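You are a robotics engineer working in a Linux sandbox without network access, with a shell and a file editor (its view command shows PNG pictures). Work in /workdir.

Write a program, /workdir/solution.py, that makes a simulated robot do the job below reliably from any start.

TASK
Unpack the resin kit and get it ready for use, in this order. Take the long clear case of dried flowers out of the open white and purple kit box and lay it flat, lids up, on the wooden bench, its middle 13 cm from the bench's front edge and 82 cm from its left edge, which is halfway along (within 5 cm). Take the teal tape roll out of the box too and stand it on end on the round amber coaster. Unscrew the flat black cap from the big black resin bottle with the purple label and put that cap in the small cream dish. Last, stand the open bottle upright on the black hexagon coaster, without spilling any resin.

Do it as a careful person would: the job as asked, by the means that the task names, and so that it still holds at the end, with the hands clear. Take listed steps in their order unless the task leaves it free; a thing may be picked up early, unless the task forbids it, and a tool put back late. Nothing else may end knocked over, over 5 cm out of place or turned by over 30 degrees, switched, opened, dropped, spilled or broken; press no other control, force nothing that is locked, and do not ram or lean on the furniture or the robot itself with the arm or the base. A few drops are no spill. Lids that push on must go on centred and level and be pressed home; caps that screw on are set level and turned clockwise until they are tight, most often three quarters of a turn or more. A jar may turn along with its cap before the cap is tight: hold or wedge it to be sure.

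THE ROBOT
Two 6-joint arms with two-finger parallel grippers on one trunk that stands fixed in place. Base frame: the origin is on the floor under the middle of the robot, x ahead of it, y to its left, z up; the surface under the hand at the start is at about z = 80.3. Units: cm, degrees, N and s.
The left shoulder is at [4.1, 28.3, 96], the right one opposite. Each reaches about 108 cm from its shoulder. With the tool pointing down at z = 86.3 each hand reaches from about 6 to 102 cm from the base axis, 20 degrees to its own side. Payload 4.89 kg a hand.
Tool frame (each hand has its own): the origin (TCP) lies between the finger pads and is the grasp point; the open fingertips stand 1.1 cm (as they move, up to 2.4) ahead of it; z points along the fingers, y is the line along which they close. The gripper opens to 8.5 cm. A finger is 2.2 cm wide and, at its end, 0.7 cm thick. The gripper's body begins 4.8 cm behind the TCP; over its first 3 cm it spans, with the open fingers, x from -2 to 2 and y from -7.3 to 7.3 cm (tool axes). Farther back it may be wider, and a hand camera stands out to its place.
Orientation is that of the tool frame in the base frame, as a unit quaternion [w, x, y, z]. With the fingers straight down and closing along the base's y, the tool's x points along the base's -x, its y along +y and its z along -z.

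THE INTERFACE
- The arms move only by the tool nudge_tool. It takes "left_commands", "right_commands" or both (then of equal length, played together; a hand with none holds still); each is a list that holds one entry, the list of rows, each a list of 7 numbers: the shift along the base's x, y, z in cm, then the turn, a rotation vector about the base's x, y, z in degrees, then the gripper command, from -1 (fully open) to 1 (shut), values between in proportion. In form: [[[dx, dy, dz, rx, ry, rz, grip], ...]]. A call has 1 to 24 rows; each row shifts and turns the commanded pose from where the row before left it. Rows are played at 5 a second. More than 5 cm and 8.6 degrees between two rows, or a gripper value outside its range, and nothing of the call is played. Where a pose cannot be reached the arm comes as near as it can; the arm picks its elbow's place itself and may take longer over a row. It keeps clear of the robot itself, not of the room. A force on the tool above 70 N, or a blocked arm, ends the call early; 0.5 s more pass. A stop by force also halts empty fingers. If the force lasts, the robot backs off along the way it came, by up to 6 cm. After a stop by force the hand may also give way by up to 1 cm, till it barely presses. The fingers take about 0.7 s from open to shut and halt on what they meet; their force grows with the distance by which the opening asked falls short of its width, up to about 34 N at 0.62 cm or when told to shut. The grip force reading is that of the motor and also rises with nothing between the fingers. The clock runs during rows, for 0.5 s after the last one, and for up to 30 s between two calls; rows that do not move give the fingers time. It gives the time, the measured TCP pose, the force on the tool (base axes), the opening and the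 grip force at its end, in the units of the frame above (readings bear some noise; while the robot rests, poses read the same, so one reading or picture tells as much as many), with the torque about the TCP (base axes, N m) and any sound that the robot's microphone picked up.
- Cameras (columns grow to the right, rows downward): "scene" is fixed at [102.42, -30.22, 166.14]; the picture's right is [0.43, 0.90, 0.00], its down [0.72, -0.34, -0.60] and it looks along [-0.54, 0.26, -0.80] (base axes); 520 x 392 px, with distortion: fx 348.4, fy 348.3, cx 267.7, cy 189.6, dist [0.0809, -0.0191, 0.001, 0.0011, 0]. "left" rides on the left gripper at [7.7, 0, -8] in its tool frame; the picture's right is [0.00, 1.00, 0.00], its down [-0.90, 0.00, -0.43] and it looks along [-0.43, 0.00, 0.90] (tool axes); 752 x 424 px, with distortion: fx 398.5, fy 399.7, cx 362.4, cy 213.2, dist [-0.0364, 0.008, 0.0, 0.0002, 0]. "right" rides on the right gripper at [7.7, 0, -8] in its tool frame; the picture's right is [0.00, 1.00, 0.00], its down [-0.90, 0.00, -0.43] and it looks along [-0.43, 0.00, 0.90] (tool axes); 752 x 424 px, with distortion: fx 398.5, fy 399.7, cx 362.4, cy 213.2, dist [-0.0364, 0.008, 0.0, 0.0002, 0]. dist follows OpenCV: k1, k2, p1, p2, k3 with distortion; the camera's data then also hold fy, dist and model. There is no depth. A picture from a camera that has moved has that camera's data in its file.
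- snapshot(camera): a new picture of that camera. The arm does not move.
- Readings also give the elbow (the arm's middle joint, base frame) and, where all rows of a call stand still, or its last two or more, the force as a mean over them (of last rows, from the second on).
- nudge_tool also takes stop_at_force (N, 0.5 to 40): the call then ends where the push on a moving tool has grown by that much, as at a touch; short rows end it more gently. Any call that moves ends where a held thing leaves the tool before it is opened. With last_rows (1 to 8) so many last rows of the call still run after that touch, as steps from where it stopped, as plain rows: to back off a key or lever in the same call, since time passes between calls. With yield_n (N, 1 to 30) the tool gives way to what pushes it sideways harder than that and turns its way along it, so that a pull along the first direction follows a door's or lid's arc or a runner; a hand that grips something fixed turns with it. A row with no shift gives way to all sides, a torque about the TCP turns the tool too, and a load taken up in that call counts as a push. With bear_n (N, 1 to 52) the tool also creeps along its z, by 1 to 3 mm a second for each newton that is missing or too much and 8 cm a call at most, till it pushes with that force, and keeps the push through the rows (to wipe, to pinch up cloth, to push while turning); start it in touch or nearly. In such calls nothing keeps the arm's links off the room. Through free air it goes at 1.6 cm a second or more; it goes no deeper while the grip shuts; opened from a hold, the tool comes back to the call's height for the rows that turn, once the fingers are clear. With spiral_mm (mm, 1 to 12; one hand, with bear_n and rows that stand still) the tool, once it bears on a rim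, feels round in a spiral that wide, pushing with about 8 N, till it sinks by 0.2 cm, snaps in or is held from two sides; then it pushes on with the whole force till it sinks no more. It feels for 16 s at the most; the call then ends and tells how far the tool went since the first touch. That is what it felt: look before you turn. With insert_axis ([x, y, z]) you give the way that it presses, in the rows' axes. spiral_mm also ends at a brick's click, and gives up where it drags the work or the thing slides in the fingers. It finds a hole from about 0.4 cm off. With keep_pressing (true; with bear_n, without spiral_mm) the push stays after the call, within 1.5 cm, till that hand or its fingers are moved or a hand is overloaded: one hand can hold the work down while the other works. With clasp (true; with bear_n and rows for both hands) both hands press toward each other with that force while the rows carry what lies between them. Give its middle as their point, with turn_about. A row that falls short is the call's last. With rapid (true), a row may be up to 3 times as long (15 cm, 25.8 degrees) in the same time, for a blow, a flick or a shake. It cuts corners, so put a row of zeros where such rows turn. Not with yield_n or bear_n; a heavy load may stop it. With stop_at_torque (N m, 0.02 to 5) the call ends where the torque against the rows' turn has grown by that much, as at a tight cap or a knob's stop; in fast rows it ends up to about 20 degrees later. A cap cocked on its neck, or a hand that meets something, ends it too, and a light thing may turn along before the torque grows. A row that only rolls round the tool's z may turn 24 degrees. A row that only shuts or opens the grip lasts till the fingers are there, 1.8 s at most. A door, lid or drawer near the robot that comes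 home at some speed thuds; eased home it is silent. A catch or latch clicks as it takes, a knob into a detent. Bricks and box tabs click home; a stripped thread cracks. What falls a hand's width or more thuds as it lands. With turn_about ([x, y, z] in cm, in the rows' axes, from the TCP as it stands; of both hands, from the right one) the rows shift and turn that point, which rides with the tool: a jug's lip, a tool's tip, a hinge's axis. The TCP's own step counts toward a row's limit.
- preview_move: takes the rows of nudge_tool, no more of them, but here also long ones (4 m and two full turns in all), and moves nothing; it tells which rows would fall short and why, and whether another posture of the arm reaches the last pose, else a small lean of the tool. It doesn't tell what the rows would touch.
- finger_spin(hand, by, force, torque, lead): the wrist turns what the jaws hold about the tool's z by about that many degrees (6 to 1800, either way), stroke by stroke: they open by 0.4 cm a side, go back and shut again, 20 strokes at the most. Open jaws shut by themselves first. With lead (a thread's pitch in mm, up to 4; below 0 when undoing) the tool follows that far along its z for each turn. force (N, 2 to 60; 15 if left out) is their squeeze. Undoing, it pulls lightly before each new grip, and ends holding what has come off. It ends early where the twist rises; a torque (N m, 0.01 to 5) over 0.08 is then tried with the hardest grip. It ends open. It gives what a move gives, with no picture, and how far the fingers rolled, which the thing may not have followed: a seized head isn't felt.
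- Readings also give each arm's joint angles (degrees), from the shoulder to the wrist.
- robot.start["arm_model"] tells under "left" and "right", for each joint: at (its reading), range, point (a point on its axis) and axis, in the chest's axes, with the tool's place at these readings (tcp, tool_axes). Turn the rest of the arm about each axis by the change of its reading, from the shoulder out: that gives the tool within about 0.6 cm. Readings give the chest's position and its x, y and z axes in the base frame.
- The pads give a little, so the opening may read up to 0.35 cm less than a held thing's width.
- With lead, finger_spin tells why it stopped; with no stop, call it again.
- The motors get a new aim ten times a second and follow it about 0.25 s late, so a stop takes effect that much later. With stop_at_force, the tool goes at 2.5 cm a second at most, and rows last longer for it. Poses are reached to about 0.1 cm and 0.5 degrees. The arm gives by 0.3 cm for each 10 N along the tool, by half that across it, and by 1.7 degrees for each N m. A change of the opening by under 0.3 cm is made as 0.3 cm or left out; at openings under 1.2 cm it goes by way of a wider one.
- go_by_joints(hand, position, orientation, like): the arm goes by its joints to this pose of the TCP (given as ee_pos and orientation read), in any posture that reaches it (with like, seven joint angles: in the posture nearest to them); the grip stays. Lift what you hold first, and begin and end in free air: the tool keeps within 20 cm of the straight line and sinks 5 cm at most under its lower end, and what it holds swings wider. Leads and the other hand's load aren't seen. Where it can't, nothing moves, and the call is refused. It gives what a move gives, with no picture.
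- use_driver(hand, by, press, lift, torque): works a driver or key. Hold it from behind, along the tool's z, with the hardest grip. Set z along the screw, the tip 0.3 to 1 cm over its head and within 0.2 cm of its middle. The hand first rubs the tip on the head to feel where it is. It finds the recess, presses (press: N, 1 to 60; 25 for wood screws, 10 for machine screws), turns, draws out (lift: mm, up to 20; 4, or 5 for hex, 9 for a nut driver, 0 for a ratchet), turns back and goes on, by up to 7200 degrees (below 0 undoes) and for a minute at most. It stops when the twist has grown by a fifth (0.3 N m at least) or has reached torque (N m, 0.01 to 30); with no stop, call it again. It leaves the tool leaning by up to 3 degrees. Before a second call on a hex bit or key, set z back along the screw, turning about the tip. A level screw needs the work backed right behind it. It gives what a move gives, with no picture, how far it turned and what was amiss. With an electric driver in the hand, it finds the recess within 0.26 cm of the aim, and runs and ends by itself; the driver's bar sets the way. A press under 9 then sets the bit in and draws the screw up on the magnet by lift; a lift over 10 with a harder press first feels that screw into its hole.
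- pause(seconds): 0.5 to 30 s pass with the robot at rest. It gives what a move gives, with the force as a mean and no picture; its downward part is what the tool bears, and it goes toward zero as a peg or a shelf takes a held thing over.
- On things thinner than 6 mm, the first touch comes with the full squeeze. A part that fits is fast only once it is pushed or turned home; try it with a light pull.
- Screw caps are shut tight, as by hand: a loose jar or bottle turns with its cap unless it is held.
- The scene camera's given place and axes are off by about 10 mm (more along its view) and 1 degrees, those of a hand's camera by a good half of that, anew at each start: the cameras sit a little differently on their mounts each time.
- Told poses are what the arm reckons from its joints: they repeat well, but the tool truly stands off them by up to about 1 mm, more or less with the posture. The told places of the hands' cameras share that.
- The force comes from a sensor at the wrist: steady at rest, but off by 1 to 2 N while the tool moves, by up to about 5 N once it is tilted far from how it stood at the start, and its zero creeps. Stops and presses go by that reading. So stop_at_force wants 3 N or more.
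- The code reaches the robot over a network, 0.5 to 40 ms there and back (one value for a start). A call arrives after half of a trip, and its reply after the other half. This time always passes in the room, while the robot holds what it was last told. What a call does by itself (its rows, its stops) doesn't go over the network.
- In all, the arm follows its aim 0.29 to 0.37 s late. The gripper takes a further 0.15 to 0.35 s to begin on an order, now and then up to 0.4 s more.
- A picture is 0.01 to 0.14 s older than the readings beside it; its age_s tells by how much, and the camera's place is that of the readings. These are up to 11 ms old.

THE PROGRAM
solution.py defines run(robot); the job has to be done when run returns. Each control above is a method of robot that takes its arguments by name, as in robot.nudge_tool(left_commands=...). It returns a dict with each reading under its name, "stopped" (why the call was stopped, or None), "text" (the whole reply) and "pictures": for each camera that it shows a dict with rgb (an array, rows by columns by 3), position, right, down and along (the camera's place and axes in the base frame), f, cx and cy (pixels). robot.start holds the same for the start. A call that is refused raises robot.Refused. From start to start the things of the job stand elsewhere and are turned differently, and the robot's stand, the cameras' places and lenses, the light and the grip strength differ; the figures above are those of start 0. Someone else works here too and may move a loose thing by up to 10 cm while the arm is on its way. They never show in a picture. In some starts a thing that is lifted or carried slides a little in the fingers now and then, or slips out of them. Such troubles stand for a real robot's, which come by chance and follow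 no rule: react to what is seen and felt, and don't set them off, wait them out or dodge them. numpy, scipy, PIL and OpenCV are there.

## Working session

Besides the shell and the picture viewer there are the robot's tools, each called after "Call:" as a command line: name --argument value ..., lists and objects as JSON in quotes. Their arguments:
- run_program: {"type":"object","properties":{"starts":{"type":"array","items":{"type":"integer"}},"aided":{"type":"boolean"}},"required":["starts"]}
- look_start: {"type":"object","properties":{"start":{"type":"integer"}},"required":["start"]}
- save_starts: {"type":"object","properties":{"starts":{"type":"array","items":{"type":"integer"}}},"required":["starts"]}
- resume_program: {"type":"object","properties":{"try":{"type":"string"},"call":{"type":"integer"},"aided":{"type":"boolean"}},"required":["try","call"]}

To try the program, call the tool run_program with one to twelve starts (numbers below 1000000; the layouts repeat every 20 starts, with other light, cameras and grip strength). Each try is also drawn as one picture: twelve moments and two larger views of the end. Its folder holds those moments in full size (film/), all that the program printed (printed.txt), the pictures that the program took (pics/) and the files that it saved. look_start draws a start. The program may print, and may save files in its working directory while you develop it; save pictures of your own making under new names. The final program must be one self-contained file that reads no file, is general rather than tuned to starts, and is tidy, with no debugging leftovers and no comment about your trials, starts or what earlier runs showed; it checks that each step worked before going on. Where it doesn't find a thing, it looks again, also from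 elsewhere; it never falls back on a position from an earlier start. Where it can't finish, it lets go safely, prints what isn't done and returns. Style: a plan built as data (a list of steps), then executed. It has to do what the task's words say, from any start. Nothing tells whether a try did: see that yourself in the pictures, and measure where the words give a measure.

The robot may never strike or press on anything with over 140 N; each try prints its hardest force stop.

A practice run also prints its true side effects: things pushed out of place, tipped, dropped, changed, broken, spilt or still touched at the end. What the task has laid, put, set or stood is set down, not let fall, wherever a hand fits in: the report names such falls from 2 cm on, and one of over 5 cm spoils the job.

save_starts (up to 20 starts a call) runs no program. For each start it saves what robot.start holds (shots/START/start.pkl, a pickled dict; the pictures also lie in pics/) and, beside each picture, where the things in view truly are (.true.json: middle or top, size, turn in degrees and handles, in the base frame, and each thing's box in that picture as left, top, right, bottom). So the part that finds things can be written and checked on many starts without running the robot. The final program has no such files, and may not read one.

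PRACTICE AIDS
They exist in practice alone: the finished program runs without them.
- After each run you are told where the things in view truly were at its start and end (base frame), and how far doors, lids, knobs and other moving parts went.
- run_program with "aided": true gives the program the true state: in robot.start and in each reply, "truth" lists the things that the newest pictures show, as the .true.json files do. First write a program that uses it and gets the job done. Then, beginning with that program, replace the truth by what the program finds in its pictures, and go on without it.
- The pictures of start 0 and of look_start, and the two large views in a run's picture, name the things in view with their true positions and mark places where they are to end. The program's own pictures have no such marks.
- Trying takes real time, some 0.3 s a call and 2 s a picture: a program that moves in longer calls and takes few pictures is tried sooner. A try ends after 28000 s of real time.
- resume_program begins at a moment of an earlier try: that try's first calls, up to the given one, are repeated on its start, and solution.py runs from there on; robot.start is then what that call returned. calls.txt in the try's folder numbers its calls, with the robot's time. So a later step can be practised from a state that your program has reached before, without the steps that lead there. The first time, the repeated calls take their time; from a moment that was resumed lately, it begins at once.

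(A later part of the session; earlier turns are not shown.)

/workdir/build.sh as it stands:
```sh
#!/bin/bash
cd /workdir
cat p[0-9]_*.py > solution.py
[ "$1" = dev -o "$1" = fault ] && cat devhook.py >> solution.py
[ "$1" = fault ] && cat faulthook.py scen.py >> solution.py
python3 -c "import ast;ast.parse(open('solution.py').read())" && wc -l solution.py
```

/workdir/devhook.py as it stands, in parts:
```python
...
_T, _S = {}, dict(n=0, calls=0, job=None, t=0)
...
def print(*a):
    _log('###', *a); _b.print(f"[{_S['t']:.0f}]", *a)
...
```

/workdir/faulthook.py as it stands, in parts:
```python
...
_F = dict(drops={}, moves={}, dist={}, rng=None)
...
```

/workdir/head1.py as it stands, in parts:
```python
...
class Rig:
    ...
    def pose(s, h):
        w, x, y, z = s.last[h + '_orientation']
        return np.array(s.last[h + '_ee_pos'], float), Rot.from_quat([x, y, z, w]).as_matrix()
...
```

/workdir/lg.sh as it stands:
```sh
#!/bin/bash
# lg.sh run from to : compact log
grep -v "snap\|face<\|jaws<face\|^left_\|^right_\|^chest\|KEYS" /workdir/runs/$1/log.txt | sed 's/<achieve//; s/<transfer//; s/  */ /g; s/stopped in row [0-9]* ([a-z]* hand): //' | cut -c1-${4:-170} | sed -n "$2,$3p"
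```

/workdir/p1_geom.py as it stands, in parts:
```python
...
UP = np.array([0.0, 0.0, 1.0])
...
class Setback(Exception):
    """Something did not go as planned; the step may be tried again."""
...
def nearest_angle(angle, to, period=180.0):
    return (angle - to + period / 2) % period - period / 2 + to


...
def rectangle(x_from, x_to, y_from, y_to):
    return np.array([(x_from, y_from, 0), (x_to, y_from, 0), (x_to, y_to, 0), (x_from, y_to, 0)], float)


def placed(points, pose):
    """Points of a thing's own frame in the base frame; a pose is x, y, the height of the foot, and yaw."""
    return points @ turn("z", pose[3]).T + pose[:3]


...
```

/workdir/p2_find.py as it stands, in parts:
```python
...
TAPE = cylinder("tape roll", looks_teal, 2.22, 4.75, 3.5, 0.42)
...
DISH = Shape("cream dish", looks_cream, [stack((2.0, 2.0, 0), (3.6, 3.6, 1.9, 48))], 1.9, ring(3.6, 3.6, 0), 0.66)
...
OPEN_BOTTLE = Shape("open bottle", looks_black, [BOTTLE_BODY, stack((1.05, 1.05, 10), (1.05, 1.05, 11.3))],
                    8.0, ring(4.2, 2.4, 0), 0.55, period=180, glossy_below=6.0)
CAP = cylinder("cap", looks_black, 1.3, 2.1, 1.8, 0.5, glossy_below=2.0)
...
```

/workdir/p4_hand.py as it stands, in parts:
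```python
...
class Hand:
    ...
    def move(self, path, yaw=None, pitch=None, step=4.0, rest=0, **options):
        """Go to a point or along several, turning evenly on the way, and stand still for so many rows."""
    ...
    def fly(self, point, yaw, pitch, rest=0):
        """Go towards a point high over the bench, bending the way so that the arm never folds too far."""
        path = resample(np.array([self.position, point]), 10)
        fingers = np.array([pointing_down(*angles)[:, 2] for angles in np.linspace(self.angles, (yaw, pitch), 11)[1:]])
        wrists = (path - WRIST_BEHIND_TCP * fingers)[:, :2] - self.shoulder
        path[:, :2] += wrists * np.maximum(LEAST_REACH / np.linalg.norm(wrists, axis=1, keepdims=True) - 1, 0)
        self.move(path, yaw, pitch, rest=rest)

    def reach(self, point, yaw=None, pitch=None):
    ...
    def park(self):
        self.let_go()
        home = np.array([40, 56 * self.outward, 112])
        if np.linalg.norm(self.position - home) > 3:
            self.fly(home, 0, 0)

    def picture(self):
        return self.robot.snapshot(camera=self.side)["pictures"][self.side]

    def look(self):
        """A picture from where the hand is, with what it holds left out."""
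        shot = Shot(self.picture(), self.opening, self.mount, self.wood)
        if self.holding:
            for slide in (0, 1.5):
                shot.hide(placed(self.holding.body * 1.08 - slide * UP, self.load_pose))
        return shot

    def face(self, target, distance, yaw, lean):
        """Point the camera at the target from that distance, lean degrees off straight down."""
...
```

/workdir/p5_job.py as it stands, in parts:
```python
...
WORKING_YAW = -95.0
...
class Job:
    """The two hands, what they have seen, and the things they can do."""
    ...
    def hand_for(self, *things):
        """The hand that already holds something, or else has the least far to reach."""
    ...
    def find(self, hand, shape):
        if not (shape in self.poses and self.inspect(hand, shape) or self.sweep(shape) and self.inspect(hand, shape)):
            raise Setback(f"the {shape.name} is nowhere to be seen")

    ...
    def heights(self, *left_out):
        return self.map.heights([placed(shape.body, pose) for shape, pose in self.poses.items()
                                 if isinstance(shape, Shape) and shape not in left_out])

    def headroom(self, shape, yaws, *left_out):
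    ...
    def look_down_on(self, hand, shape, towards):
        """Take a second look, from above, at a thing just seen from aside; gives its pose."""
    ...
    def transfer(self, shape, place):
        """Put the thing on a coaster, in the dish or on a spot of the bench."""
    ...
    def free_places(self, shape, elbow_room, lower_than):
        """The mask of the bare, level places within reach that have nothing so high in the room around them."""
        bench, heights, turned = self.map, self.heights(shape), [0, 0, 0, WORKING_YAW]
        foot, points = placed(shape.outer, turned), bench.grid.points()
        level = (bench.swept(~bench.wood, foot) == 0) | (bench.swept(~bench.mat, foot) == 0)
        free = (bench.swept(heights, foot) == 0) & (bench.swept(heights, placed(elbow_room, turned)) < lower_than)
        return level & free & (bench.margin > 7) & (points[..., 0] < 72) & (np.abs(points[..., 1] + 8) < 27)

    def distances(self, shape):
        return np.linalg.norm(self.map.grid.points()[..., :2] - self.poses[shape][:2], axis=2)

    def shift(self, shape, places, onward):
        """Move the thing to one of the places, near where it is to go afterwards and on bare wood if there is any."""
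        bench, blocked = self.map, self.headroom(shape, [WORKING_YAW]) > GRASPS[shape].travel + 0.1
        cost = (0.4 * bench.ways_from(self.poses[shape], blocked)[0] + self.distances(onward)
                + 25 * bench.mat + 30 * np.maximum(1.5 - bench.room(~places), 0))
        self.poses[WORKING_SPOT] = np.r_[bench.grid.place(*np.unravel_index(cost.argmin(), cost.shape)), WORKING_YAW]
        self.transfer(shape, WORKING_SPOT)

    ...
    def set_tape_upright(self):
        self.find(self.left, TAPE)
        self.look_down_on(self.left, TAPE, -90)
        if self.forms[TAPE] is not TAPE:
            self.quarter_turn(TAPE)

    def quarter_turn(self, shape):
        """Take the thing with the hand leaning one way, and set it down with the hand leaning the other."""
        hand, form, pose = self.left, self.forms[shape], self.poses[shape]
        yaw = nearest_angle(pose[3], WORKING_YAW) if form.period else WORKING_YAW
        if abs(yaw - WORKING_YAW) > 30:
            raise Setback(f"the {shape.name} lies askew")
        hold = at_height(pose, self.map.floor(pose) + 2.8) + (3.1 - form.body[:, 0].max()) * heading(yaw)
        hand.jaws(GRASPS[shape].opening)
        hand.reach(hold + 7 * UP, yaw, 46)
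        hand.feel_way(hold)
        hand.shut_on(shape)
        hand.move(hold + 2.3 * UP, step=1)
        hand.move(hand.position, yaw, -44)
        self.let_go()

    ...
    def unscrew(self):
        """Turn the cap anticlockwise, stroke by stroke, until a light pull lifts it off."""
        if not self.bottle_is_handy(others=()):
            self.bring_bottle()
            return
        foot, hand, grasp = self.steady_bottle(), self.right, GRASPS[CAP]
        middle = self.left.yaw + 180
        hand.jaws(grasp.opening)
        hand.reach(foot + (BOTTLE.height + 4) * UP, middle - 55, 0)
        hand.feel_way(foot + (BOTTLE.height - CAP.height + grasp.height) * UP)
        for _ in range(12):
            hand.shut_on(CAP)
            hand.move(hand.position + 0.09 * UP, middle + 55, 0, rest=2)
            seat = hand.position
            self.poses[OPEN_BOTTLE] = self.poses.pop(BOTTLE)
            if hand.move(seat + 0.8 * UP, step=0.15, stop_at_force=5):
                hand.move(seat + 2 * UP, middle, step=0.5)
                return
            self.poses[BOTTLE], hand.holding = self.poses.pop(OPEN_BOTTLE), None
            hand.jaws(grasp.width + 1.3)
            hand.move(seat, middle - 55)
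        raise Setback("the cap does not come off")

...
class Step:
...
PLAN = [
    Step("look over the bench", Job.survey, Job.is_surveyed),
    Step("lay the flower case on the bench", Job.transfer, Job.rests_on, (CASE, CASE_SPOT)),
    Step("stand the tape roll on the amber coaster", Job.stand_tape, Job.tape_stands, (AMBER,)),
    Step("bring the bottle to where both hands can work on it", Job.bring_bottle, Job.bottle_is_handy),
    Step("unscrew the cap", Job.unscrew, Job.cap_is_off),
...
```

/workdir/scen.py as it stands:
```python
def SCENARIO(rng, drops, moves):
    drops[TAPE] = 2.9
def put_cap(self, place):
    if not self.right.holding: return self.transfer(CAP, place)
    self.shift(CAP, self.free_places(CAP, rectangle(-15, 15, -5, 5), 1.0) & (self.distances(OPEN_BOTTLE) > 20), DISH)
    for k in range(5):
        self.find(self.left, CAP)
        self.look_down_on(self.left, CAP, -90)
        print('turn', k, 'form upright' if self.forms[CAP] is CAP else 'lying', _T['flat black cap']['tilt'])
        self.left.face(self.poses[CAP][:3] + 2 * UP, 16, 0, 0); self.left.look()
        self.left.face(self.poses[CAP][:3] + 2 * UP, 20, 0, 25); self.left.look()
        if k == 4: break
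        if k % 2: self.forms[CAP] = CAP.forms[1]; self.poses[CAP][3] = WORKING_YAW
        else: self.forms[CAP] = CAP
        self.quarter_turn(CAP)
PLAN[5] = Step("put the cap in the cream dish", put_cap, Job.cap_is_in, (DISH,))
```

Call:
run_program --starts '[30,4]' --aided true

```text
start 30: the program crashed; ended at 456 s after 232 calls; force stops 0; side effects: resin bottle/cap tipped; picture: runs/015_start30/film.png
truly, at the start (base frame, cm): dried flower case middle [74.6, -4.7, 85.9], turned -90.0 degrees; craft bench top [43.5, -20.0, 80.0], turned -90.0 degrees; teal tape roll middle [77.0, 5.0, 85.2], turned -90.0 degrees; amber resin coaster middle [38.2, 25.2, 80.3], turned 107.0 degrees; black resin bottle middle [78.2, -32.0, 86.0], turned -105.0 degrees; cream trinket dish middle [35.4, -51.3, 81.0], turned -102.0 degrees; black hexagon coaster middle [36.3, 6.0, 80.3], turned 157.0 degrees; flat black cap middle [78.2, -32.0, 91.4], turned -105.0 degrees; pink blossom lid middle [73.1, 0.6, 86.5], turned to -0.0 degrees (shut 0.0, open 100.0); dried pink blossom middle [73.3, 0.5, 85.7], turned 132.0 degrees; blue blossom lid middle [73.1, -1.5, 86.5], turned to -0.0 degrees (shut 0.0, open 100.0); small powder brush middle [68.8, 28.5, 80.4], turned -85.0 degrees; purple sprig lid middle [76.1, 0.6, 86.5], turned to -0.0 degrees (shut 0.0, open 100.0); dried blue blossom middle [73.1, -1.7, 85.7], turned -95.0 degrees; dried leaf middle [73.4, -1.3, 85.5], turned -65.0 degrees; dried purple sprig middle [75.9, 0.5, 85.7], turned 6.0 degrees
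truly, at the end (base frame, cm): dried flower case middle [44.1, -20.3, 80.5], turned -90.0 degrees; craft bench top [43.5, -20.0, 80.0], turned -90.0 degrees; teal tape roll middle [38.3, 25.2, 83.1], turned -61.0 degrees; amber resin coaster middle [38.2, 25.2, 80.3], turned 107.0 degrees; black resin bottle middle [46.7, -1.0, 85.7], turned -94.0 degrees; cream trinket dish middle [35.4, -51.3, 81.0], turned -102.0 degrees; black hexagon coaster middle [36.3, 6.0, 80.3], turned 157.0 degrees; deep paperweight mould middle [61.0, -55.5, 81.0], turned -90.0 degrees; bookmark mould middle [60.5, -66.0, 80.3], turned -86.0 degrees; square tile mould middle [67.5, -56.0, 80.4], turned -96.0 degrees; red blossom lid middle [42.7, -25.6, 81.1], turned to -0.0 degrees (shut 0.0, open 100.0); blue wiping cloth middle [69.3, 49.8, 80.3], its own corners [[60.1, 57.7, 80.3], [61.3, 41.1, 80.4], [78.0, 42.1, 80.3], [76.8, 58.7, 80.3]], 100% lying open; pink sprig lid middle [45.6, -25.6, 81.1], turned to -0.0 degrees (shut 0.0, open 100.0); dried red blossom middle [42.8, -25.5, 80.3], turned 34.0 degrees; dried pink sprig middle [45.6, -25.5, 80.3], turned 107.0 degrees; dried leaf middle [45.6, -25.5, 80.2], turned -46.0 degrees
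truly, parts that move: pink blossom lid turns from 0 (shut) to 100 (open) degrees: -0 at the start, -0 to -0 on the way, -0 at the end; blue blossom lid turns from 0 (shut) to 100 (open) degrees: -0 at the start, -0 to -0 on the way, -0 at the end; purple sprig lid turns from 0 (shut) to 100 (open) degrees: -0 at the start, -0 to -0 on the way, -0 at the end; yellow sprig lid turns from 0 (shut) to 100 (open) degrees: -0 at the start, -0 to -0 on the way, -0 at the end; white blossom lid turns from 0 (shut) to 100 (open) degrees: -0 at the start, -0 to -0 on the way, 0 at the end; red blossom lid turns from 0 (shut) to 100 (open) degrees: -0 at the start, -0 to -0 on the way, -0 at the end; pink sprig lid turns from 0 (shut) to 100 (open) degrees: -0 at the start, -0 to -0 on the way, -0 at the end; purple blossom lid turns from 0 (shut) to 100 (open) degrees: -0 at the start, -0 to -0 on the way, -0 at the end
[119] INJECT drop tape roll after 3.0
[123] stand the tape roll on the amber coaster: the tape roll is not between the fingers
[157] stand the tape roll on the amber coaster: the tape roll is not between the fingers
Traceback (most recent call last):
  File "solution.py", line 1345, in run
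    _run2(robot)
    ~~~~~^^^^^^^
  File "solution.py", line 1293, in run
    _run(_Proxy(robot))
    ~~~~^^^^^^^^^^^^^^^
  File "solution.py", line 1212, in run
    failed = first_failure(robot, job, PLAN)
  File "solution.py", line 1206, in first_failure
    return next((step for step in steps if not achieve(robot, job, step)), None)
  File "solution.py", line 1206, in <genexpr>
    return next((step for step in steps if not achieve(robot, job, step)), None)
                                               ~~~~~~~^^^^^^^^^^^^^^^^^^
  File "solution.py", line 1198, in achieve
    step.act(job, *step.things)
    ~~~~~~~~^^^^^^^^^^^^^^^^^^^
  File "solution.py", line 1350, in put_cap
    self.shift(CAP, self.free_places(CAP, rectangle(-15, 15, -5, 5), 1.0) & (self.distances(OPEN_BOTTLE) > 20), DISH)
    ~~~~~~~~~~^^^^^^^^^^^^^^^^^^^^^^^^^^^^^^^^^^^^^^^^^^^^^^^^^^^^^^^^^^^^^^^^^^^^^^^^^^^^^^^^^^^^^^^^^^^^^^^^^^^^^^^
  File "solution.py", line 1050, in shift
    cost = (0.4 * bench.ways_from(self.poses[shape], blocked)[0] + self.distances(onward)
                                  ~~~~~~~~~~^^^^^^^
KeyError: <<run_path>.Shape object at 0x7f26eb082f50>

start 4: the program crashed; ended at 376 s after 189 calls; force stops 0; side effects: resin bottle/cap tipped; picture: runs/015_start4/film.png
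truly, at the start (base frame, cm): dried flower case middle [79.6, -4.7, 85.9], turned -90.0 degrees; craft bench top [48.5, -20.0, 80.0], turned -90.0 degrees; teal tape roll middle [82.0, 5.0, 85.2], turned -90.0 degrees; amber resin coaster middle [57.2, 38.3, 80.3], turned 53.0 degrees; black resin bottle middle [83.2, -32.0, 86.0], turned -105.0 degrees; cream trinket dish middle [41.9, -33.2, 81.0], turned -69.0 degrees; black hexagon coaster middle [49.4, 20.0, 80.3], turned 126.0 degrees; flat black cap middle [83.2, -32.0, 91.4], turned -105.0 degrees; key ring middle [72.1, -33.0, 81.0], turned 50.0 degrees; key ring middle [71.8, -32.6, 80.8], turned -20.0 degrees; key ring middle [71.4, -32.3, 80.5], turned -90.0 degrees; oblong bezel frame middle [74.5, -32.0, 81.3], turned 150.0 degrees; teardrop bezel frame middle [75.0, -28.8, 80.8], turned -11.0 degrees; gold jump ring middle [71.2, -37.2, 80.4], turned -90.0 degrees; oval bezel tray middle [74.9, -29.1, 80.5], turned -8.0 degrees; zip bag middle [75.7, -32.3, 80.9]
truly, at the end (base frame, cm): dried flower case middle [49.0, -20.1, 80.5], turned -90.0 degrees; craft bench top [48.5, -20.0, 80.0], turned -90.0 degrees; teal tape roll middle [57.3, 38.2, 83.1], turned -98.0 degrees; amber resin coaster middle [57.2, 38.3, 80.3], turned 53.0 degrees; cream trinket dish middle [41.9, -33.2, 81.0], turned -69.0 degrees; black hexagon coaster middle [49.4, 20.0, 80.3], turned 126.0 degrees; deep paperweight mould middle [66.0, -55.5, 81.0], turned -90.0 degrees; bookmark mould middle [65.5, -66.0, 80.3], turned -86.0 degrees; red blossom lid middle [47.5, -25.4, 81.1], turned to -0.0 degrees (shut 0.0, open 100.0); pink sprig lid middle [50.5, -25.4, 81.1], turned to -0.0 degrees (shut 0.0, open 100.0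); dried red blossom middle [47.7, -25.3, 80.3], turned 34.0 degrees
truly, parts that move: pink blossom lid turns from 0 (shut) to 100 (open) degrees: -0 at the start, -0 to -0 on the way, -0 at the end; blue blossom lid turns from 0 (shut) to 100 (open) degrees: -0 at the start, -0 to -0 on the way, -0 at the end; purple sprig lid turns from 0 (shut) to 100 (open) degrees: -0 at the start, -0 to -0 on the way, -0 at the end; yellow sprig lid turns from 0 (shut) to 100 (open) degrees: -0 at the start, -0 to -0 on the way, -0 at the end; white blossom lid turns from 0 (shut) to 100 (open) degrees: -0 at the start, -0 to -0 on the way, 0 at the end; yellow blossom lid turns from 0 (shut) to 100 (open) degrees: -0 at the start, -0 to -0 on the way, 0 at the end; red blossom lid turns from 0 (shut) to 100 (open) degrees: -0 at the start, -0 to -0 on the way, -0 at the end; purple blossom lid turns from 0 (shut) to 100 (open) degrees: -0 at the start, -0 to -0 on the way, -0 at the end
[118] INJECT drop tape roll after 4.3
[123] stand the tape roll on the amber coaster: the tape roll is not between the fingers
Traceback (most recent call last):
  File "solution.py", line 1345, in run
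    _run2(robot)
    ~~~~~^^^^^^^
  File "solution.py", line 1293, in run
    _run(_Proxy(robot))
    ~~~~^^^^^^^^^^^^^^^
  File "solution.py", line 1212, in run
    failed = first_failure(robot, job, PLAN)
  File "solution.py", line 1206, in first_failure
    return next((step for step in steps if not achieve(robot, job, step)), None)
  File "solution.py", line 1206, in <genexpr>
    return next((step for step in steps if not achieve(robot, job, step)), None)
                                               ~~~~~~~^^^^^^^^^^^^^^^^^^
  File "solution.py", line 1198, in achieve
    step.act(job, *step.things)
    ~~~~~~~~^^^^^^^^^^^^^^^^^^^
  File "solution.py", line 1350, in put_cap
    self.shift(CAP, self.free_places(CAP, rectangle(-15, 15, -5, 5), 1.0) & (self.distances(OPEN_BOTTLE) > 20), DISH)
    ~~~~~~~~~~^^^^^^^^^^^^^^^^^^^^^^^^^^^^^^^^^^^^^^^^^^^^^^^^^^^^^^^^^^^^^^^^^^^^^^^^^^^^^^^^^^^^^^^^^^^^^^^^^^^^^^^
  File "solution.py", line 1050, in shift
    cost = (0.4 * bench.ways_from(self.poses[shape], blocked)[0] + self.distances(onward)
                                  ~~~~~~~~~~^^^^^^^
KeyError: <<run_path>.Shape object at 0x7fcf9727ef50>
```

```bash
cd /workdir; ./lg.sh 015_start30 1 2000 165 | grep -A200 "INJECT" | grep -v "amber\|NEAR\|jaws<let\|park" | head -75 | cut -c1-150
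```

```text
### INJECT drop tape roll after 3.0
 60 120.4 carry<carry<deliver l p=[76.96, 12.37, 94.37] F=[-0.5, -0.6, 0.3] w=5.68 rel=[0.3, -8.6, -9.3] yaw=177.0 tilt=90 
 61 122.9 carry<carry<deliver l p=[76.96, 12.36, 94.38] F=[-0.4, -0.4, 0.5] w=0.0 rel=[0.3, -8.6, -9.3] yaw=177.0 tilt=90 
 62 124.2 let_go<let_go l p=[76.96, 12.36, 94.38] F=[-0.2, -0.3, 0.4] w=0.0 
 63 125.3 rise<let_go<let_go l p=[77.03, 12.3, 97.01] F=[0.0, -0.1, 0.2] w=0.0 
 LOC tape roll n=1 s=0.28 [74.2, 4.7, 84.8, 0.0] err=[-3.1, 0.91, 2.17] TILT=90 0.2s
 LOC tape roll~ n=1 s=0.88 [77.9, 3.4, 82.4, 87.6] err=[0.62, -0.43, -0.24] dyaw=-89.4 TILT=90 0.4s
 69 137.8 look_down_on<look_down_on<pick l p=[75.07, 4.26, 96.53] F=[-0.5, 0.2, 0.8] w=8.51 
 LOC tape roll n=2 s=0.44 [77.3, 4.2, 83.7, 0.0] err=[0.01, 0.38, 1.12] TILT=90 0.3s
 LOC tape roll~ n=2 s=0.89 [77.3, 3.7, 83.1, 86.4] err=[0.01, -0.08, 0.46] dyaw=89.4 TILT=90 0.7s
 71 140.6 jaws<pick<stand_tape l p=[75.07, 4.26, 96.54] F=[-0.6, -0.2, 0.8] w=7.03 
 72 141.7 reach<pick<stand_tape l p=[77.27, 3.78, 91.4] F=[-0.3, -0.3, 0.4] w=7.03 
 AGREE tape roll s=0.91
 74 144.9 feel_way<pick<stand_tape l p=[77.34, 3.71, 86.56] F=[-0.1, 0.1, 0.7] w=7.03 
 75 146.8 jaws<shut_on<pick l p=[77.34, 3.71, 86.58] F=[-0.1, -0.2, 0.1] w=4.48 rel=[-0.0, 0.1, -1.5] yaw=176.0 tilt=90 
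 76 149.1 carry<carry l p=[77.36, 3.69, 94.44] F=[-0.4, 0.0, -0.6] w=4.48 rel=[-0.1, 0.1, -1.4] yaw=178.0 tilt=90 
 77 154.6 carry<carry l p=[60.54, 19.02, 87.4] F=[0.1, -0.3, 0.4] w=4.48 rel=[-0.0, 0.1, -1.5] yaw=174.0 tilt=90 
 78 157.4 carry<carry l p=[45.93, 17.53, 87.45] F=[0.0, 0.0, 0.5] w=2.49 rel=[-0.6, 2.4, -5.2] yaw=-5.0 tilt=90 the held thing left the tool 
 79 158.7 let_go<let_go l p=[45.94, 17.5, 87.45] F=[-0.2, 0.0, 0.1] w=0.0 
 80 160.1 rise<let_go<let_go l p=[45.9, 17.52, 97.03] F=[-0.1, -0.3, -0.4] w=0.0 
 LOC tape roll n=1 s=0.34 [45.8, 19.4, 80.3, 0.0] err=[0.57, -0.37, 1.2] TILT=90 0.1s
 LOC tape roll~ n=1 s=0.75 [45.1, 19.7, 80.3, 87.7] err=[-0.07, -0.1, 1.2] dyaw=-87.3 TILT=90 0.2s
 86 171.5 look_down_on<look_down_on<pick l p=[42.22, 20.3, 94.55] F=[0.4, 0.4, 0.7] w=8.51 
 LOC tape roll n=2 s=0.38 [45.3, 19.7, 79.9, 0.0] err=[0.13, -0.1, 0.81] TILT=90 0.3s
 LOC tape roll~ n=2 s=0.80 [45.3, 19.7, 80.0, 86.0] err=[0.12, -0.08, 0.86] dyaw=-89.0 TILT=90 0.7s
 88 174.3 jaws<pick<stand_tape l p=[42.21, 20.3, 94.55] F=[0.0, 0.0, 0.6] w=7.03 
 89 175.6 reach<pick<stand_tape l p=[45.34, 19.78, 88.21] F=[-0.5, -0.2, 0.9] w=7.03 
 AGREE tape roll s=0.91
 91 178.8 feel_way<pick<stand_tape l p=[45.34, 19.72, 83.61] F=[-0.1, -0.2, 0.3] w=7.03 
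 92 180.7 jaws<shut_on<pick l p=[45.34, 19.72, 83.61] F=[-0.3, 0.4, 0.7] w=4.45 rel=[-0.0, 0.1, -1.4] yaw=-4.0 tilt=90 
 93 182.4 carry<carry l p=[45.35, 19.73, 88.32] F=[0.0, 0.1, -0.6] w=4.45 rel=[-0.1, 0.1, -1.4] yaw=-4.0 tilt=90 
 94 183.8 carry<carry l p=[45.05, 17.46, 87.38] F=[-0.5, 0.2, 0.0] w=4.45 rel=[-0.0, 0.1, -1.4] yaw=-5.0 tilt=90 
 95 185.1 let_go<let_go l p=[45.05, 17.47, 87.38] F=[-0.3, 0.1, 0.1] w=4.45 
 96 189.3 touch_down<let_go<let_go l p=[45.06, 17.47, 83.59] F=[0.3, 0.1, 1.4] w=4.45 TOUCH 
 99 194.5 rise<let_go<let_go l p=[45.06, 17.46, 97.02] F=[-0.2, -0.6, -0.1] w=7.0 
 LOC tape roll n=1 s=0.29 [44.2, 17.5, 80.3, 0.0] err=[-0.8, -0.14, 1.2] TILT=90 0.1s
 LOC tape roll~ n=1 s=0.81 [44.9, 17.4, 80.3, 85.5] err=[-0.06, -0.16, 1.2] dyaw=-89.5 TILT=90 0.2s
103 203.7 look_down_on<look_down_on<set_tape_upright l p=[42.14, 18.22, 94.63] F=[-0.3, -0.2, 0.4] w=8.51 
 LOC tape roll n=2 s=0.40 [45.1, 17.4, 80.0, 0.0] err=[0.07, -0.19, 0.9] TILT=90 0.3s
 LOC tape roll~ n=2 s=0.84 [45.1, 17.5, 80.0, 84.7] err=[0.07, -0.14, 0.9] dyaw=89.7 TILT=90 0.7s
105 206.7 jaws<quarter_turn<set_tape_upright l p=[42.13, 18.23, 94.52] F=[-0.2, -0.5, 0.1] w=7.0 
106 208.6 reach<quarter_turn<set_tape_upright l p=[45.03, 16.69, 89.79] F=[-2.0, -1.0, -0.1] w=7.0 
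107 212.6 feel_way<quarter_turn<set_tape_upright l p=[45.0, 16.73, 82.81] F=[-2.0, -1.1, 0.0] w=7.0 
108 214.5 jaws<shut_on<quarter_turn l p=[45.01, 16.72, 82.81] F=[-2.1, -0.9, 0.1] w=4.45 rel=[-0.0, 0.9, -0.6] yaw=-6.0 tilt=90 
109 215.8 quarter_turn<set_tape_upright<stand_tape l p=[44.96, 16.73, 85.08] F=[-1.9, -0.8, -0.6] w=4.45 rel=[0.0, 0.9, -0.6] yaw=-5.0 tilt=90 
110 218.9 quarter_turn<set_tape_upright<stand_tape l p=[45.01, 16.69, 85.15] F=[1.6, 1.4, 1.6] w=4.45 rel=[-0.1, -0.6, -0.9] yaw=-61.0 tilt=0 
111 220.1 let_go<let_go<quarter_turn l p=[44.99, 16.69, 85.12] F=[1.3, 1.4, 1.8] w=4.45 
112 222.7 touch_down<let_go<let_go l p=[45.03, 16.7, 83.28] F=[1.9, 0.7, 3.2] w=4.45 TOUCH 
115 227.9 rise<let_go<let_go l p=[44.96, 16.75, 97.06] F=[1.2, 1.3, 1.0] w=7.03 
 LOC tape roll n=1 s=0.57 [44.8, 16.0, 80.3, 0.0] err=[-0.09, -0.14, 0.3] 0.1s
 LOC tape roll~ n=1 s=0.40 [44.9, 16.3, 80.3, 156.6] err=[-0.04, 0.22, 0.3] dyaw=38.6 0.3s
121 239.0 look_down_on<look_down_on<pick l p=[41.93, 16.79, 94.62] F=[0.1, -0.1, 0.6] w=8.51 
 LOC tape roll n=2 s=0.61 [44.9, 16.0, 80.1, 0.0] err=[0.02, -0.1, 0.11] 0.3s
 LOC tape roll~ n=2 s=0.37 [45.3, 15.6, 79.9, 37.7] err=[0.43, -0.48, -0.13] dyaw=-80.3 0.7s
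123 242.1 jaws<pick<stand_tape l p=[41.93, 16.79, 94.62] F=[-0.2, 0.1, 0.6] w=7.03 
124 243.3 reach<pick<stand_tape l p=[44.88, 16.04, 88.34] F=[0.0, -0.2, 0.7] w=7.03 
 AGREE tape roll s=0.81
126 246.5 feel_way<pick<stand_tape l p=[44.9, 15.99, 83.77] F=[0.0, 0.0, 0.6] w=7.03 
127 248.6 jaws<shut_on<pick l p=[44.9, 15.99, 83.78] F=[0.1, 0.2, 0.6] w=4.48 rel=[0.0, 0.1, -1.4] yaw=-61.0 tilt=0 
128 250.1 carry<carry<deliver l p=[44.88, 16.03, 87.4] F=[-0.2, 0.0, -0.3] w=4.48 rel=[-0.1, 0.1, -1.4] yaw=-61.0 tilt=0 
129 251.5 carry<carry<deliver l p=[44.93, 17.51, 87.35] F=[-0.1, -0.1, 0.1] w=4.48 rel=[-0.0, 0.1, -1.3] yaw=-61.0 tilt=1 
131 252.6 carry<carry<deliver l p=[44.95, 17.51, 88.38] F=[0.2, 0.1, 0.1] w=4.48 rel=[-0.1, 0.1, -1.4] yaw=-61.0 tilt=1 
132 255.1 carry<carry<deliver l p=[38.31, 25.21, 88.23] F=[0.3, -0.4, 0.1] w=4.48 rel=[-0.0, 0.1, -1.4] yaw=-61.0 tilt=0 
134 256.5 let_go<let_go l p=[38.32, 25.2, 88.23] F=[0.3, -0.6, 0.1] w=4.48 
135 260.5 touch_down<let_go<let_go l p=[38.35, 25.18, 84.47] F=[0.2, -0.3, 0.4] w=4.48 TOUCH 
138 265.7 rise<let_go<let_go l p=[38.29, 25.18, 97.04] F=[-0.3, -0.1, -0.3] w=7.08 
 LOC tape roll n=1 s=0.76 [38.5, 25.2, 80.3, 0.0] err=[0.25, -0.02, -0.4] 0.1s
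 LOC tape roll~ n=1 s=0.42 [38.6, 24.8, 80.3, 216.2] err=[0.28, -0.35, -0.4] dyaw=-82.8 0.2s
 LOC cream dish n=1 s=0.91 [35.2, -51.4, 80.3, 0.0] err=[-0.15, -0.14, 0.3] 0.1s
 LOC hexagon coaster n=1 s=0.56 [36.0, 5.7, 80.3, 38.4] err=[-0.35, -0.25, 0.3] 0.2s
 LOC resin bottle n=1 s=0.80 [78.3, -32.1, 80.3, 75.0] err=[0.11, -0.08, 0.0] dyaw=0.0 0.6s
151 290.6 look_down_on<look_down_on<pick r p=[75.3, -31.95, 101.88] F=[-0.5, 1.0, -0.2] w=8.51 
 LOC resin bottle n=2 s=0.84 [78.3, -32.1, 80.3, 75.4] err=[0.1, -0.06, 0.0] dyaw=0.4 1.1s
153 293.5 jaws<pick r p=[75.29, -31.95, 101.9] F=[-0.6, 1.2, 0.0] w=7.0 
154 294.9 reach<pick r p=[78.32, -32.11, 95.84] F=[0.4, 1.3, -0.6] w=7.0 
```

```bash
cd /workdir
python3 - <<'EOF'
def sub(f,a,b):
    s=open(f).read(); assert s.count(a)==1,(f,a,s.count(a)); open(f,'w').write(s.replace(a,b))
sub('p5_job.py','''                hand.move(seat + 2 * UP, middle, step=0.5)
''','''                hand.move(seat + 2 * UP, middle, step=0.5)
                self.poses[CAP], self.forms[CAP] = hand.load_pose, CAP
''')
sub('scen.py','    drops[TAPE] = 2.9\n','    pass\n')
EOF
./build.sh fault
```

```text
1362 solution.py
```

Call:
run_program --starts '[3,24]' --aided true

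```text
start 3: the program ran to its end; ended at 500 s after 277 calls; force stops 1, the hardest at 95 N; side effects: resin bottle/cap tipped; picture: runs/016_start3/film.png
truly, at the start (base frame, cm): dried flower case middle [74.6, 0.3, 85.9], turned -90.0 degrees; craft bench top [43.5, -15.0, 80.0], turned -90.0 degrees; teal tape roll middle [77.0, 10.0, 85.2], turned -90.0 degrees; amber resin coaster middle [48.7, 46.6, 80.3], turned -43.0 degrees; black resin bottle middle [78.2, -27.0, 86.0], turned -105.0 degrees; cream trinket dish middle [52.2, -42.8, 81.0], turned -44.0 degrees; black hexagon coaster middle [44.3, 3.8, 80.3], turned -128.0 degrees; flat black cap middle [78.2, -27.0, 91.4], turned -105.0 degrees; small powder brush middle [63.8, 33.5, 80.4], turned -85.0 degrees; gold jump ring middle [66.2, -32.2, 80.4], turned -90.0 degrees; gold jump ring middle [67.1, -32.6, 80.4], turned -40.0 degrees; gold jump ring middle [65.8, -31.4, 80.4], turned 60.0 degrees; large zip bag middle [68.5, -32.7, 80.5]; key ring middle [67.1, -28.0, 81.0], turned 50.0 degrees; key ring middle [66.8, -27.6, 80.8], turned -20.0 degrees; purple sprig lid middle [76.1, 5.6, 86.5], turned to -0.0 degrees (shut 0.0, open 100.0)
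truly, at the end (base frame, cm): dried flower case middle [44.0, -15.0, 80.5], turned -90.0 degrees; craft bench top [43.5, -15.0, 80.0], turned -90.0 degrees; teal tape roll middle [48.8, 46.6, 83.1], turned -117.0 degrees; amber resin coaster middle [48.7, 46.6, 80.3], turned -43.0 degrees; black resin bottle middle [44.4, 3.4, 86.3], turned -94.0 degrees; cream trinket dish middle [52.2, -42.8, 81.0], turned -44.0 degrees; black hexagon coaster middle [44.3, 3.8, 80.3], turned -128.0 degrees; flat black cap middle [51.8, -42.9, 81.7], turned -90.0 degrees; deep paperweight mould middle [61.0, -50.5, 81.0], turned -90.0 degrees; bookmark mould middle [60.5, -61.0, 80.3], turned -86.0 degrees; square tile mould middle [67.5, -51.0, 80.4], turned -96.0 degrees; blue wiping cloth middle [69.3, 54.8, 80.3], its own corners [[60.1, 62.7, 80.3], [61.3, 46.1, 80.4], [78.0, 47.1, 80.3], [76.8, 63.7, 80.3]], 100% lying open; round coaster mould middle [69.5, -62.0, 80.5], turned -90.0 degrees; tweezers leaf middle [58.7, -79.8, 80.3], turned to -0.0 degrees (shut 0.0, open 5.0); steel tweezers middle [59.3, -81.0, 80.3], turned -90.0 degrees
truly, parts that move: purple sprig lid turns from 0 (shut) to 100 (open) degrees: -0 at the start, -0 to -0 on the way, -0 at the end; white blossom lid turns from 0 (shut) to 100 (open) degrees: -0 at the start, -0 to -0 on the way, 0 at the end; yellow blossom lid turns from 0 (shut) to 100 (open) degrees: -0 at the start, -0 to -0 on the way, 0 at the end; cream sprig lid turns from 0 (shut) to 100 (open) degrees: -0 at the start, -0 to -0 on the way, 0 at the end; teal sprig lid turns from 0 (shut) to 100 (open) degrees: -0 at the start, -0 to -0 on the way, 0 at the end; pink blossom lid turns from 0 (shut) to 100 (open) degrees: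 -0 at the start, -0 to -0 on the way, -0 at the end; blue blossom lid turns from 0 (shut) to 100 (open) degrees: -0 at the start, -0 to -0 on the way, -0 at the end; yellow sprig lid turns from 0 (shut) to 100 (open) degrees: -0 at the start, -0 to -0 on the way, -0 at the end
[130] stand the tape roll on the amber coaster: the tape roll is not between the fingers
[355] turn 0 lying 90
[362] put the cap in the cream dish: the left hand cannot reach
[500] All done.

start 24: the program ran to its end; ended at 477 s after 263 calls; force stops 0; side effects: none; picture: runs/016_start24/film.png
truly, at the start (base frame, cm): dried flower case middle [79.6, -4.7, 85.9], turned -90.0 degrees; craft bench top [48.5, -20.0, 80.0], turned -90.0 degrees; teal tape roll middle [82.0, 5.0, 85.2], turned -90.0 degrees; amber resin coaster middle [57.2, 38.3, 80.3], turned 53.0 degrees; black resin bottle middle [83.2, -32.0, 86.0], turned -105.0 degrees; cream trinket dish middle [41.9, -33.2, 81.0], turned -69.0 degrees; black hexagon coaster middle [49.4, 20.0, 80.3], turned 126.0 degrees; flat black cap middle [83.2, -32.0, 91.4], turned -105.0 degrees; large zip bag middle [73.5, -37.7, 80.5]; deep paperweight mould middle [66.0, -55.5, 81.0], turned -90.0 degrees; key ring middle [72.1, -33.0, 81.0], turned 50.0 degrees; key ring middle [71.8, -32.6, 80.8], turned -20.0 degrees; key ring middle [71.4, -32.3, 80.5], turned -90.0 degrees; oblong bezel frame middle [74.5, -32.0, 81.3], turned 150.0 degrees; square tile mould middle [72.5, -56.0, 80.4], turned -96.0 degrees; black necklace cord middle [79.8, -43.5, 80.4]
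truly, at the end (base frame, cm): dried flower case middle [49.0, -20.2, 80.5], turned -90.0 degrees; craft bench top [48.5, -20.0, 80.0], turned -90.0 degrees; teal tape roll middle [57.3, 38.4, 83.1], turned -90.0 degrees; amber resin coaster middle [57.2, 38.3, 80.3], turned 53.0 degrees; black resin bottle middle [49.5, 20.0, 86.3], turned -95.0 degrees; cream trinket dish middle [42.1, -33.3, 81.0], turned -67.0 degrees; black hexagon coaster middle [49.4, 20.0, 80.3], turned 126.0 degrees; flat black cap middle [42.5, -33.2, 81.5], turned -68.0 degrees; deep paperweight mould middle [66.0, -55.5, 81.0], turned -90.0 degrees; bookmark mould middle [65.5, -66.0, 80.3], turned -86.0 degrees; red blossom lid middle [47.5, -25.5, 81.1], turned to -0.0 degrees (shut 0.0, open 100.0); pink sprig lid middle [50.5, -25.5, 81.1], turned to -0.0 degrees (shut 0.0, open 100.0); dried red blossom middle [47.7, -25.4, 80.3], turned 34.0 degrees
truly, parts that move: pink blossom lid turns from 0 (shut) to 100 (open) degrees: -0 at the start, -0 to -0 on the way, -0 at the end; blue blossom lid turns from 0 (shut) to 100 (open) degrees: -0 at the start, -0 to -0 on the way, -0 at the end; white blossom lid turns from 0 (shut) to 100 (open) degrees: -0 at the start, -0 to -0 on the way, 0 at the end; cream sprig lid turns from 0 (shut) to 100 (open) degrees: -0 at the start, -0 to -0 on the way, 0 at the end; yellow blossom lid turns from 0 (shut) to 100 (open) degrees: -0 at the start, -0 to -0 on the way, 0 at the end; purple sprig lid turns from 0 (shut) to 100 (open) degrees: -0 at the start, -0 to -0 on the way, -0 at the end; yellow sprig lid turns from 0 (shut) to 100 (open) degrees: -0 at the start, -0 to -0 on the way, -0 at the end; red blossom lid turns from 0 (shut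) to 100 (open) degrees: -0 at the start, -0 to -0 on the way, -0 at the end
[344] turn 0 form upright 0
[355] put the cap in the cream dish: the left hand cannot reach
[477] All done.
```

```bash
cd /workdir; for r in 016_start3 016_start24; do ./lg.sh $r 1 2000 250 | grep -B22 -A4 "cannot reach" | grep -v "NEAR\|jaws<let" | cut -c1-250; echo; done
```

```text
172 339.9 touch_down<let_go<let_go r p=[65.12, 20.14, 84.98] F=[-0.3, -0.5, -0.5] w=2.17 
174 343.1 rise<let_go<let_go r p=[65.15, 20.15, 96.95] F=[-0.6, -0.6, -0.6] w=2.75 
175 344.3 touch_down<let_go<let_go l p=[53.11, -3.68, 84.7] F=[-1.2, -0.7, 1.6] w=3.72 TOUCH 
177 346.9 let_go<let_go l p=[53.19, -2.76, 85.41] F=[-1.5, -1.2, 1.7] w=6.99 ['left hand out of reach, approached as far as the arm can: row 1 (row 1: the arm would meet']
178 348.5 rise<let_go<let_go l p=[53.18, -2.74, 97.02] F=[-1.5, -1.4, 1.8] w=6.99 
179 349.7 park<use<inspect r p=[62.19, 11.31, 98.6] F=[3.8, 6.5, -2.9] w=2.72 ['right hand out of reach, approached as far as the arm can: row 3 (row 3: the arm would mee']
 LOC cap n=1 s=0.42 [45.8, 1.8, 80.3, 0.0] err=[-19.91, -17.59, 0.9] TILT=90 0.1s
 LOC cap~ n=1 s=0.50 [46.1, 1.9, 80.3, 53.6] err=[-19.61, -17.45, 0.9] dyaw=-31.4 TILT=90 0.3s
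183 355.3 look_down_on<look_down_on<put_cap l p=[48.16, 4.31, 96.92] F=[-0.4, -0.4, 0.7] w=8.51 ['left hand out of reach, approached as far as the arm can: row 4 (row 4: the arm would meet', 'stops so far: 1, the hardest at 95 N']
 LOC cap n=2 s=0.32 [45.7, 1.8, 80.3, 0.0] err=[-20.03, -17.55, 0.9] TILT=90 0.2s
 LOC cap~ n=2 s=0.36 [46.0, 2.0, 80.3, 232.3] err=[-19.73, -17.44, 0.9] dyaw=-32.7 TILT=90 0.7s
### turn 0 lying 90
189 359.9 jaws<quarter_turn<put_cap l p=[47.92, 4.11, 96.96] F=[0.1, -0.2, 0.4] w=4.6 ['stops so far: 1, the hardest at 95 N']
190 360.7 reach<quarter_turn<put_cap l p=[47.92, 4.11, 96.96] F=[0.0, -0.5, 0.7] w=4.6 ['left hand out of reach, approached as far as the arm can: row 1 (row 1: the arm would meet', 'stops so far: 1, the hardest at 95 N']
191 361.5 reach<quarter_turn<put_cap l p=[47.92, 4.11, 96.96] F=[0.1, -0.5, 0.5] w=4.6 ['left hand out of reach, approached as far as the arm can: row 1 (row 1: the arm would meet', 'stops so far: 1, the hardest at 95 N']
192 362.3 reach<quarter_turn<put_cap l p=[47.92, 4.11, 96.96] F=[0.0, -0.4, 0.4] w=4.6 ['left hand out of reach, approached as far as the arm can: row 1 (row 1: the arm would meet', 'stops so far: 1, the hardest at 95 N']
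### put the cap in the cream dish: the left hand cannot reach
193 365.8 park<use<inspect l p=[39.95, 56.15, 111.93] F=[-0.3, -0.7, 0.3] w=4.6 ['stops so far: 1, the hardest at 95 N']
 LOC cream dish n=1 s=0.89 [51.8, -42.7, 80.3, 0.0] err=[-0.43, 0.14, 0.3] 0.1s
 LOC cap n=1 s=0.29 [43.7, 0.6, 80.3, 0.0] err=[-22.01, -18.77, 0.9] TILT=90 0.1s

163 322.9 touch_down<let_go<let_go r p=[57.97, -25.9, 82.61] F=[-0.5, -0.1, 0.8] w=2.76 TOUCH 
165 326.1 rise<let_go<let_go r p=[57.97, -25.92, 97.02] F=[-0.1, 0.0, -0.8] w=3.36 
166 327.2 touch_down<let_go<let_go l p=[51.34, 9.64, 84.75] F=[-0.8, 0.2, 1.7] w=3.72 TOUCH 
168 331.0 let_go<let_go l p=[52.3, 20.36, 93.73] F=[-1.2, -0.7, 1.0] w=7.01 
169 332.0 rise<let_go<let_go l p=[52.32, 20.4, 97.0] F=[0.1, -0.5, 1.2] w=7.01 
170 334.8 park<use<inspect r p=[39.92, -56.06, 111.99] F=[0.4, 0.2, -0.2] w=3.36 
 LOC cap n=1 s=0.83 [57.7, -26.0, 80.3, 0.0] err=[-0.18, -0.14, 0.3] 0.1s
 LOC cap~ n=1 s=0.76 [57.5, -26.1, 80.3, 182.3] err=[-0.38, -0.16, 0.3] dyaw=72.3 0.3s
174 343.9 look_down_on<look_down_on<put_cap l p=[55.55, -23.83, 91.9] F=[0.5, -0.7, 1.4] w=8.52 
 LOC cap n=2 s=0.72 [57.9, -25.9, 80.3, 0.0] err=[-0.03, -0.03, 0.3] 0.2s
 LOC cap~ n=2 s=0.56 [57.8, -26.0, 80.3, 180.4] err=[-0.12, -0.12, 0.3] dyaw=70.4 0.7s
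### turn 0 form upright 0
181 352.3 jaws<quarter_turn<put_cap l p=[57.02, -25.91, 97.08] F=[0.6, -0.3, 1.0] w=4.61 
182 353.7 reach<quarter_turn<put_cap l p=[57.12, -26.12, 95.43] F=[0.5, -0.3, 2.0] w=4.61 ['left hand out of reach, approached as far as the arm can: row 4 (row 4: joint 3 at its end']
183 354.5 reach<quarter_turn<put_cap l p=[57.01, -26.07, 95.4] F=[0.5, -0.2, 1.4] w=4.61 ['left hand out of reach, approached as far as the arm can: row 1 (row 1: joint 3 at its end']
184 355.3 reach<quarter_turn<put_cap l p=[56.95, -25.95, 95.22] F=[-0.3, -0.2, 1.2] w=4.61 ['left hand out of reach, approached as far as the arm can: row 1 (row 1: joint 3 at its end']
### put the cap in the cream dish: the left hand cannot reach
185 356.1 rise<let_go<let_go l p=[56.82, -25.91, 96.06] F=[-0.1, -1.1, 1.0] w=4.61 ['left hand out of reach, approached as far as the arm can: row 1 (row 1: joint 3 at its end']
186 357.1 rise<let_go<park l p=[56.69, -25.74, 96.93] F=[1.1, -1.1, 1.2] w=4.61 
187 362.2 park<use<inspect l p=[40.07, 56.03, 112.14] F=[0.6, -1.0, 1.1] w=4.61 
 LOC cream dish n=1 s=0.91 [41.8, -33.2, 80.3, 0.0] err=[-0.07, 0.0, 0.3] 0.1s
```

```bash
cd /workdir; python3 - <<'EOF'
def sub(f,a,b):
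    s=open(f).read(); assert s.count(a)==1,(f,a,s.count(a)); open(f,'w').write(s.replace(a,b))
sub('p4_hand.py','''        self.move(path, yaw, pitch, rest=rest)
''','''        if not self.move(path, yaw, pitch, rest=rest):
            raise Setback(f"the {self.side} arm has met something")
''')
sub('p4_hand.py','''        if np.linalg.norm(self.position - home) > 3:
            self.fly(home, 0, 0)
''','''        if np.linalg.norm(self.position - home) > 3:
            self.fly(home, 0, 0)
        if np.linalg.norm(self.position - home) > 10:
            raise Setback(f"the {self.side} arm cannot get out of the way")
''')
sub('p5_job.py','''        return self.map.heights([placed(shape.body, pose) for shape, pose in self.poses.items()
                                 if isinstance(shape, Shape) and shape not in left_out])
''','''        things = [placed(shape.body, pose) for shape, pose in self.poses.items()
                  if isinstance(shape, Shape) and shape not in left_out]
        if self.left.steadying:
            things.append(placed(rectangle(-40, -5, -7.5, 7.5), np.r_[self.left.position + 7 * UP, self.left.yaw]))
        return self.map.heights(things)
''')
sub('p5_job.py','''        hand, form, pose = self.left, self.forms[shape], self.poses[shape]
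        yaw = nearest_angle(pose[3], WORKING_YAW) if form.period else WORKING_YAW
        if abs(yaw - WORKING_YAW) > 30:
''','''        form, pose = self.forms[shape], self.poses[shape]
        yaw = nearest_angle(pose[3] if form.period else WORKING_YAW, -90 * hand.outward)
        if abs(nearest_angle(yaw - WORKING_YAW, 0)) > 30:
''')
sub('p5_job.py','def quarter_turn(self, shape):','def quarter_turn(self, hand, shape):')
sub('p5_job.py','self.quarter_turn(TAPE)','self.quarter_turn(self.left, TAPE)')
EOF
cat > scen.py <<'EOF'
def SCENARIO(rng, drops, moves):
    drops[CAP] = 22
def put_cap(self, place):
    if self.right.holding or _F.get('did'): return self.transfer(CAP, place)
    _F['did'] = 1
    self.shift(CAP, self.free_places(CAP, rectangle(-15, 15, -5, 5), 1.0) & (self.distances(OPEN_BOTTLE) > 20), DISH)
    hand = self.hand_for(CAP)
    for k in range(5):
        self.find(hand, CAP)
        self.look_down_on(hand, CAP, 90)
        print('turn', k, 'form upright' if self.forms[CAP] is CAP else 'lying', _T['flat black cap']['tilt'])
        hand.face(self.poses[CAP][:3] + 2 * UP, 16, 0, 0); hand.look()
        hand.face(self.poses[CAP][:3] + 2 * UP, 20, 0, 25); hand.look()
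        if k == 4: break
        if k % 2: self.forms[CAP] = CAP.forms[1]; self.poses[CAP][3] = WORKING_YAW
        else: self.forms[CAP] = CAP
        self.quarter_turn(hand, CAP)
PLAN[5] = Step("put the cap in the cream dish", put_cap, Job.cap_is_in, (DISH,))
EOF
./build.sh fault
```

```text
1370 solution.py
```

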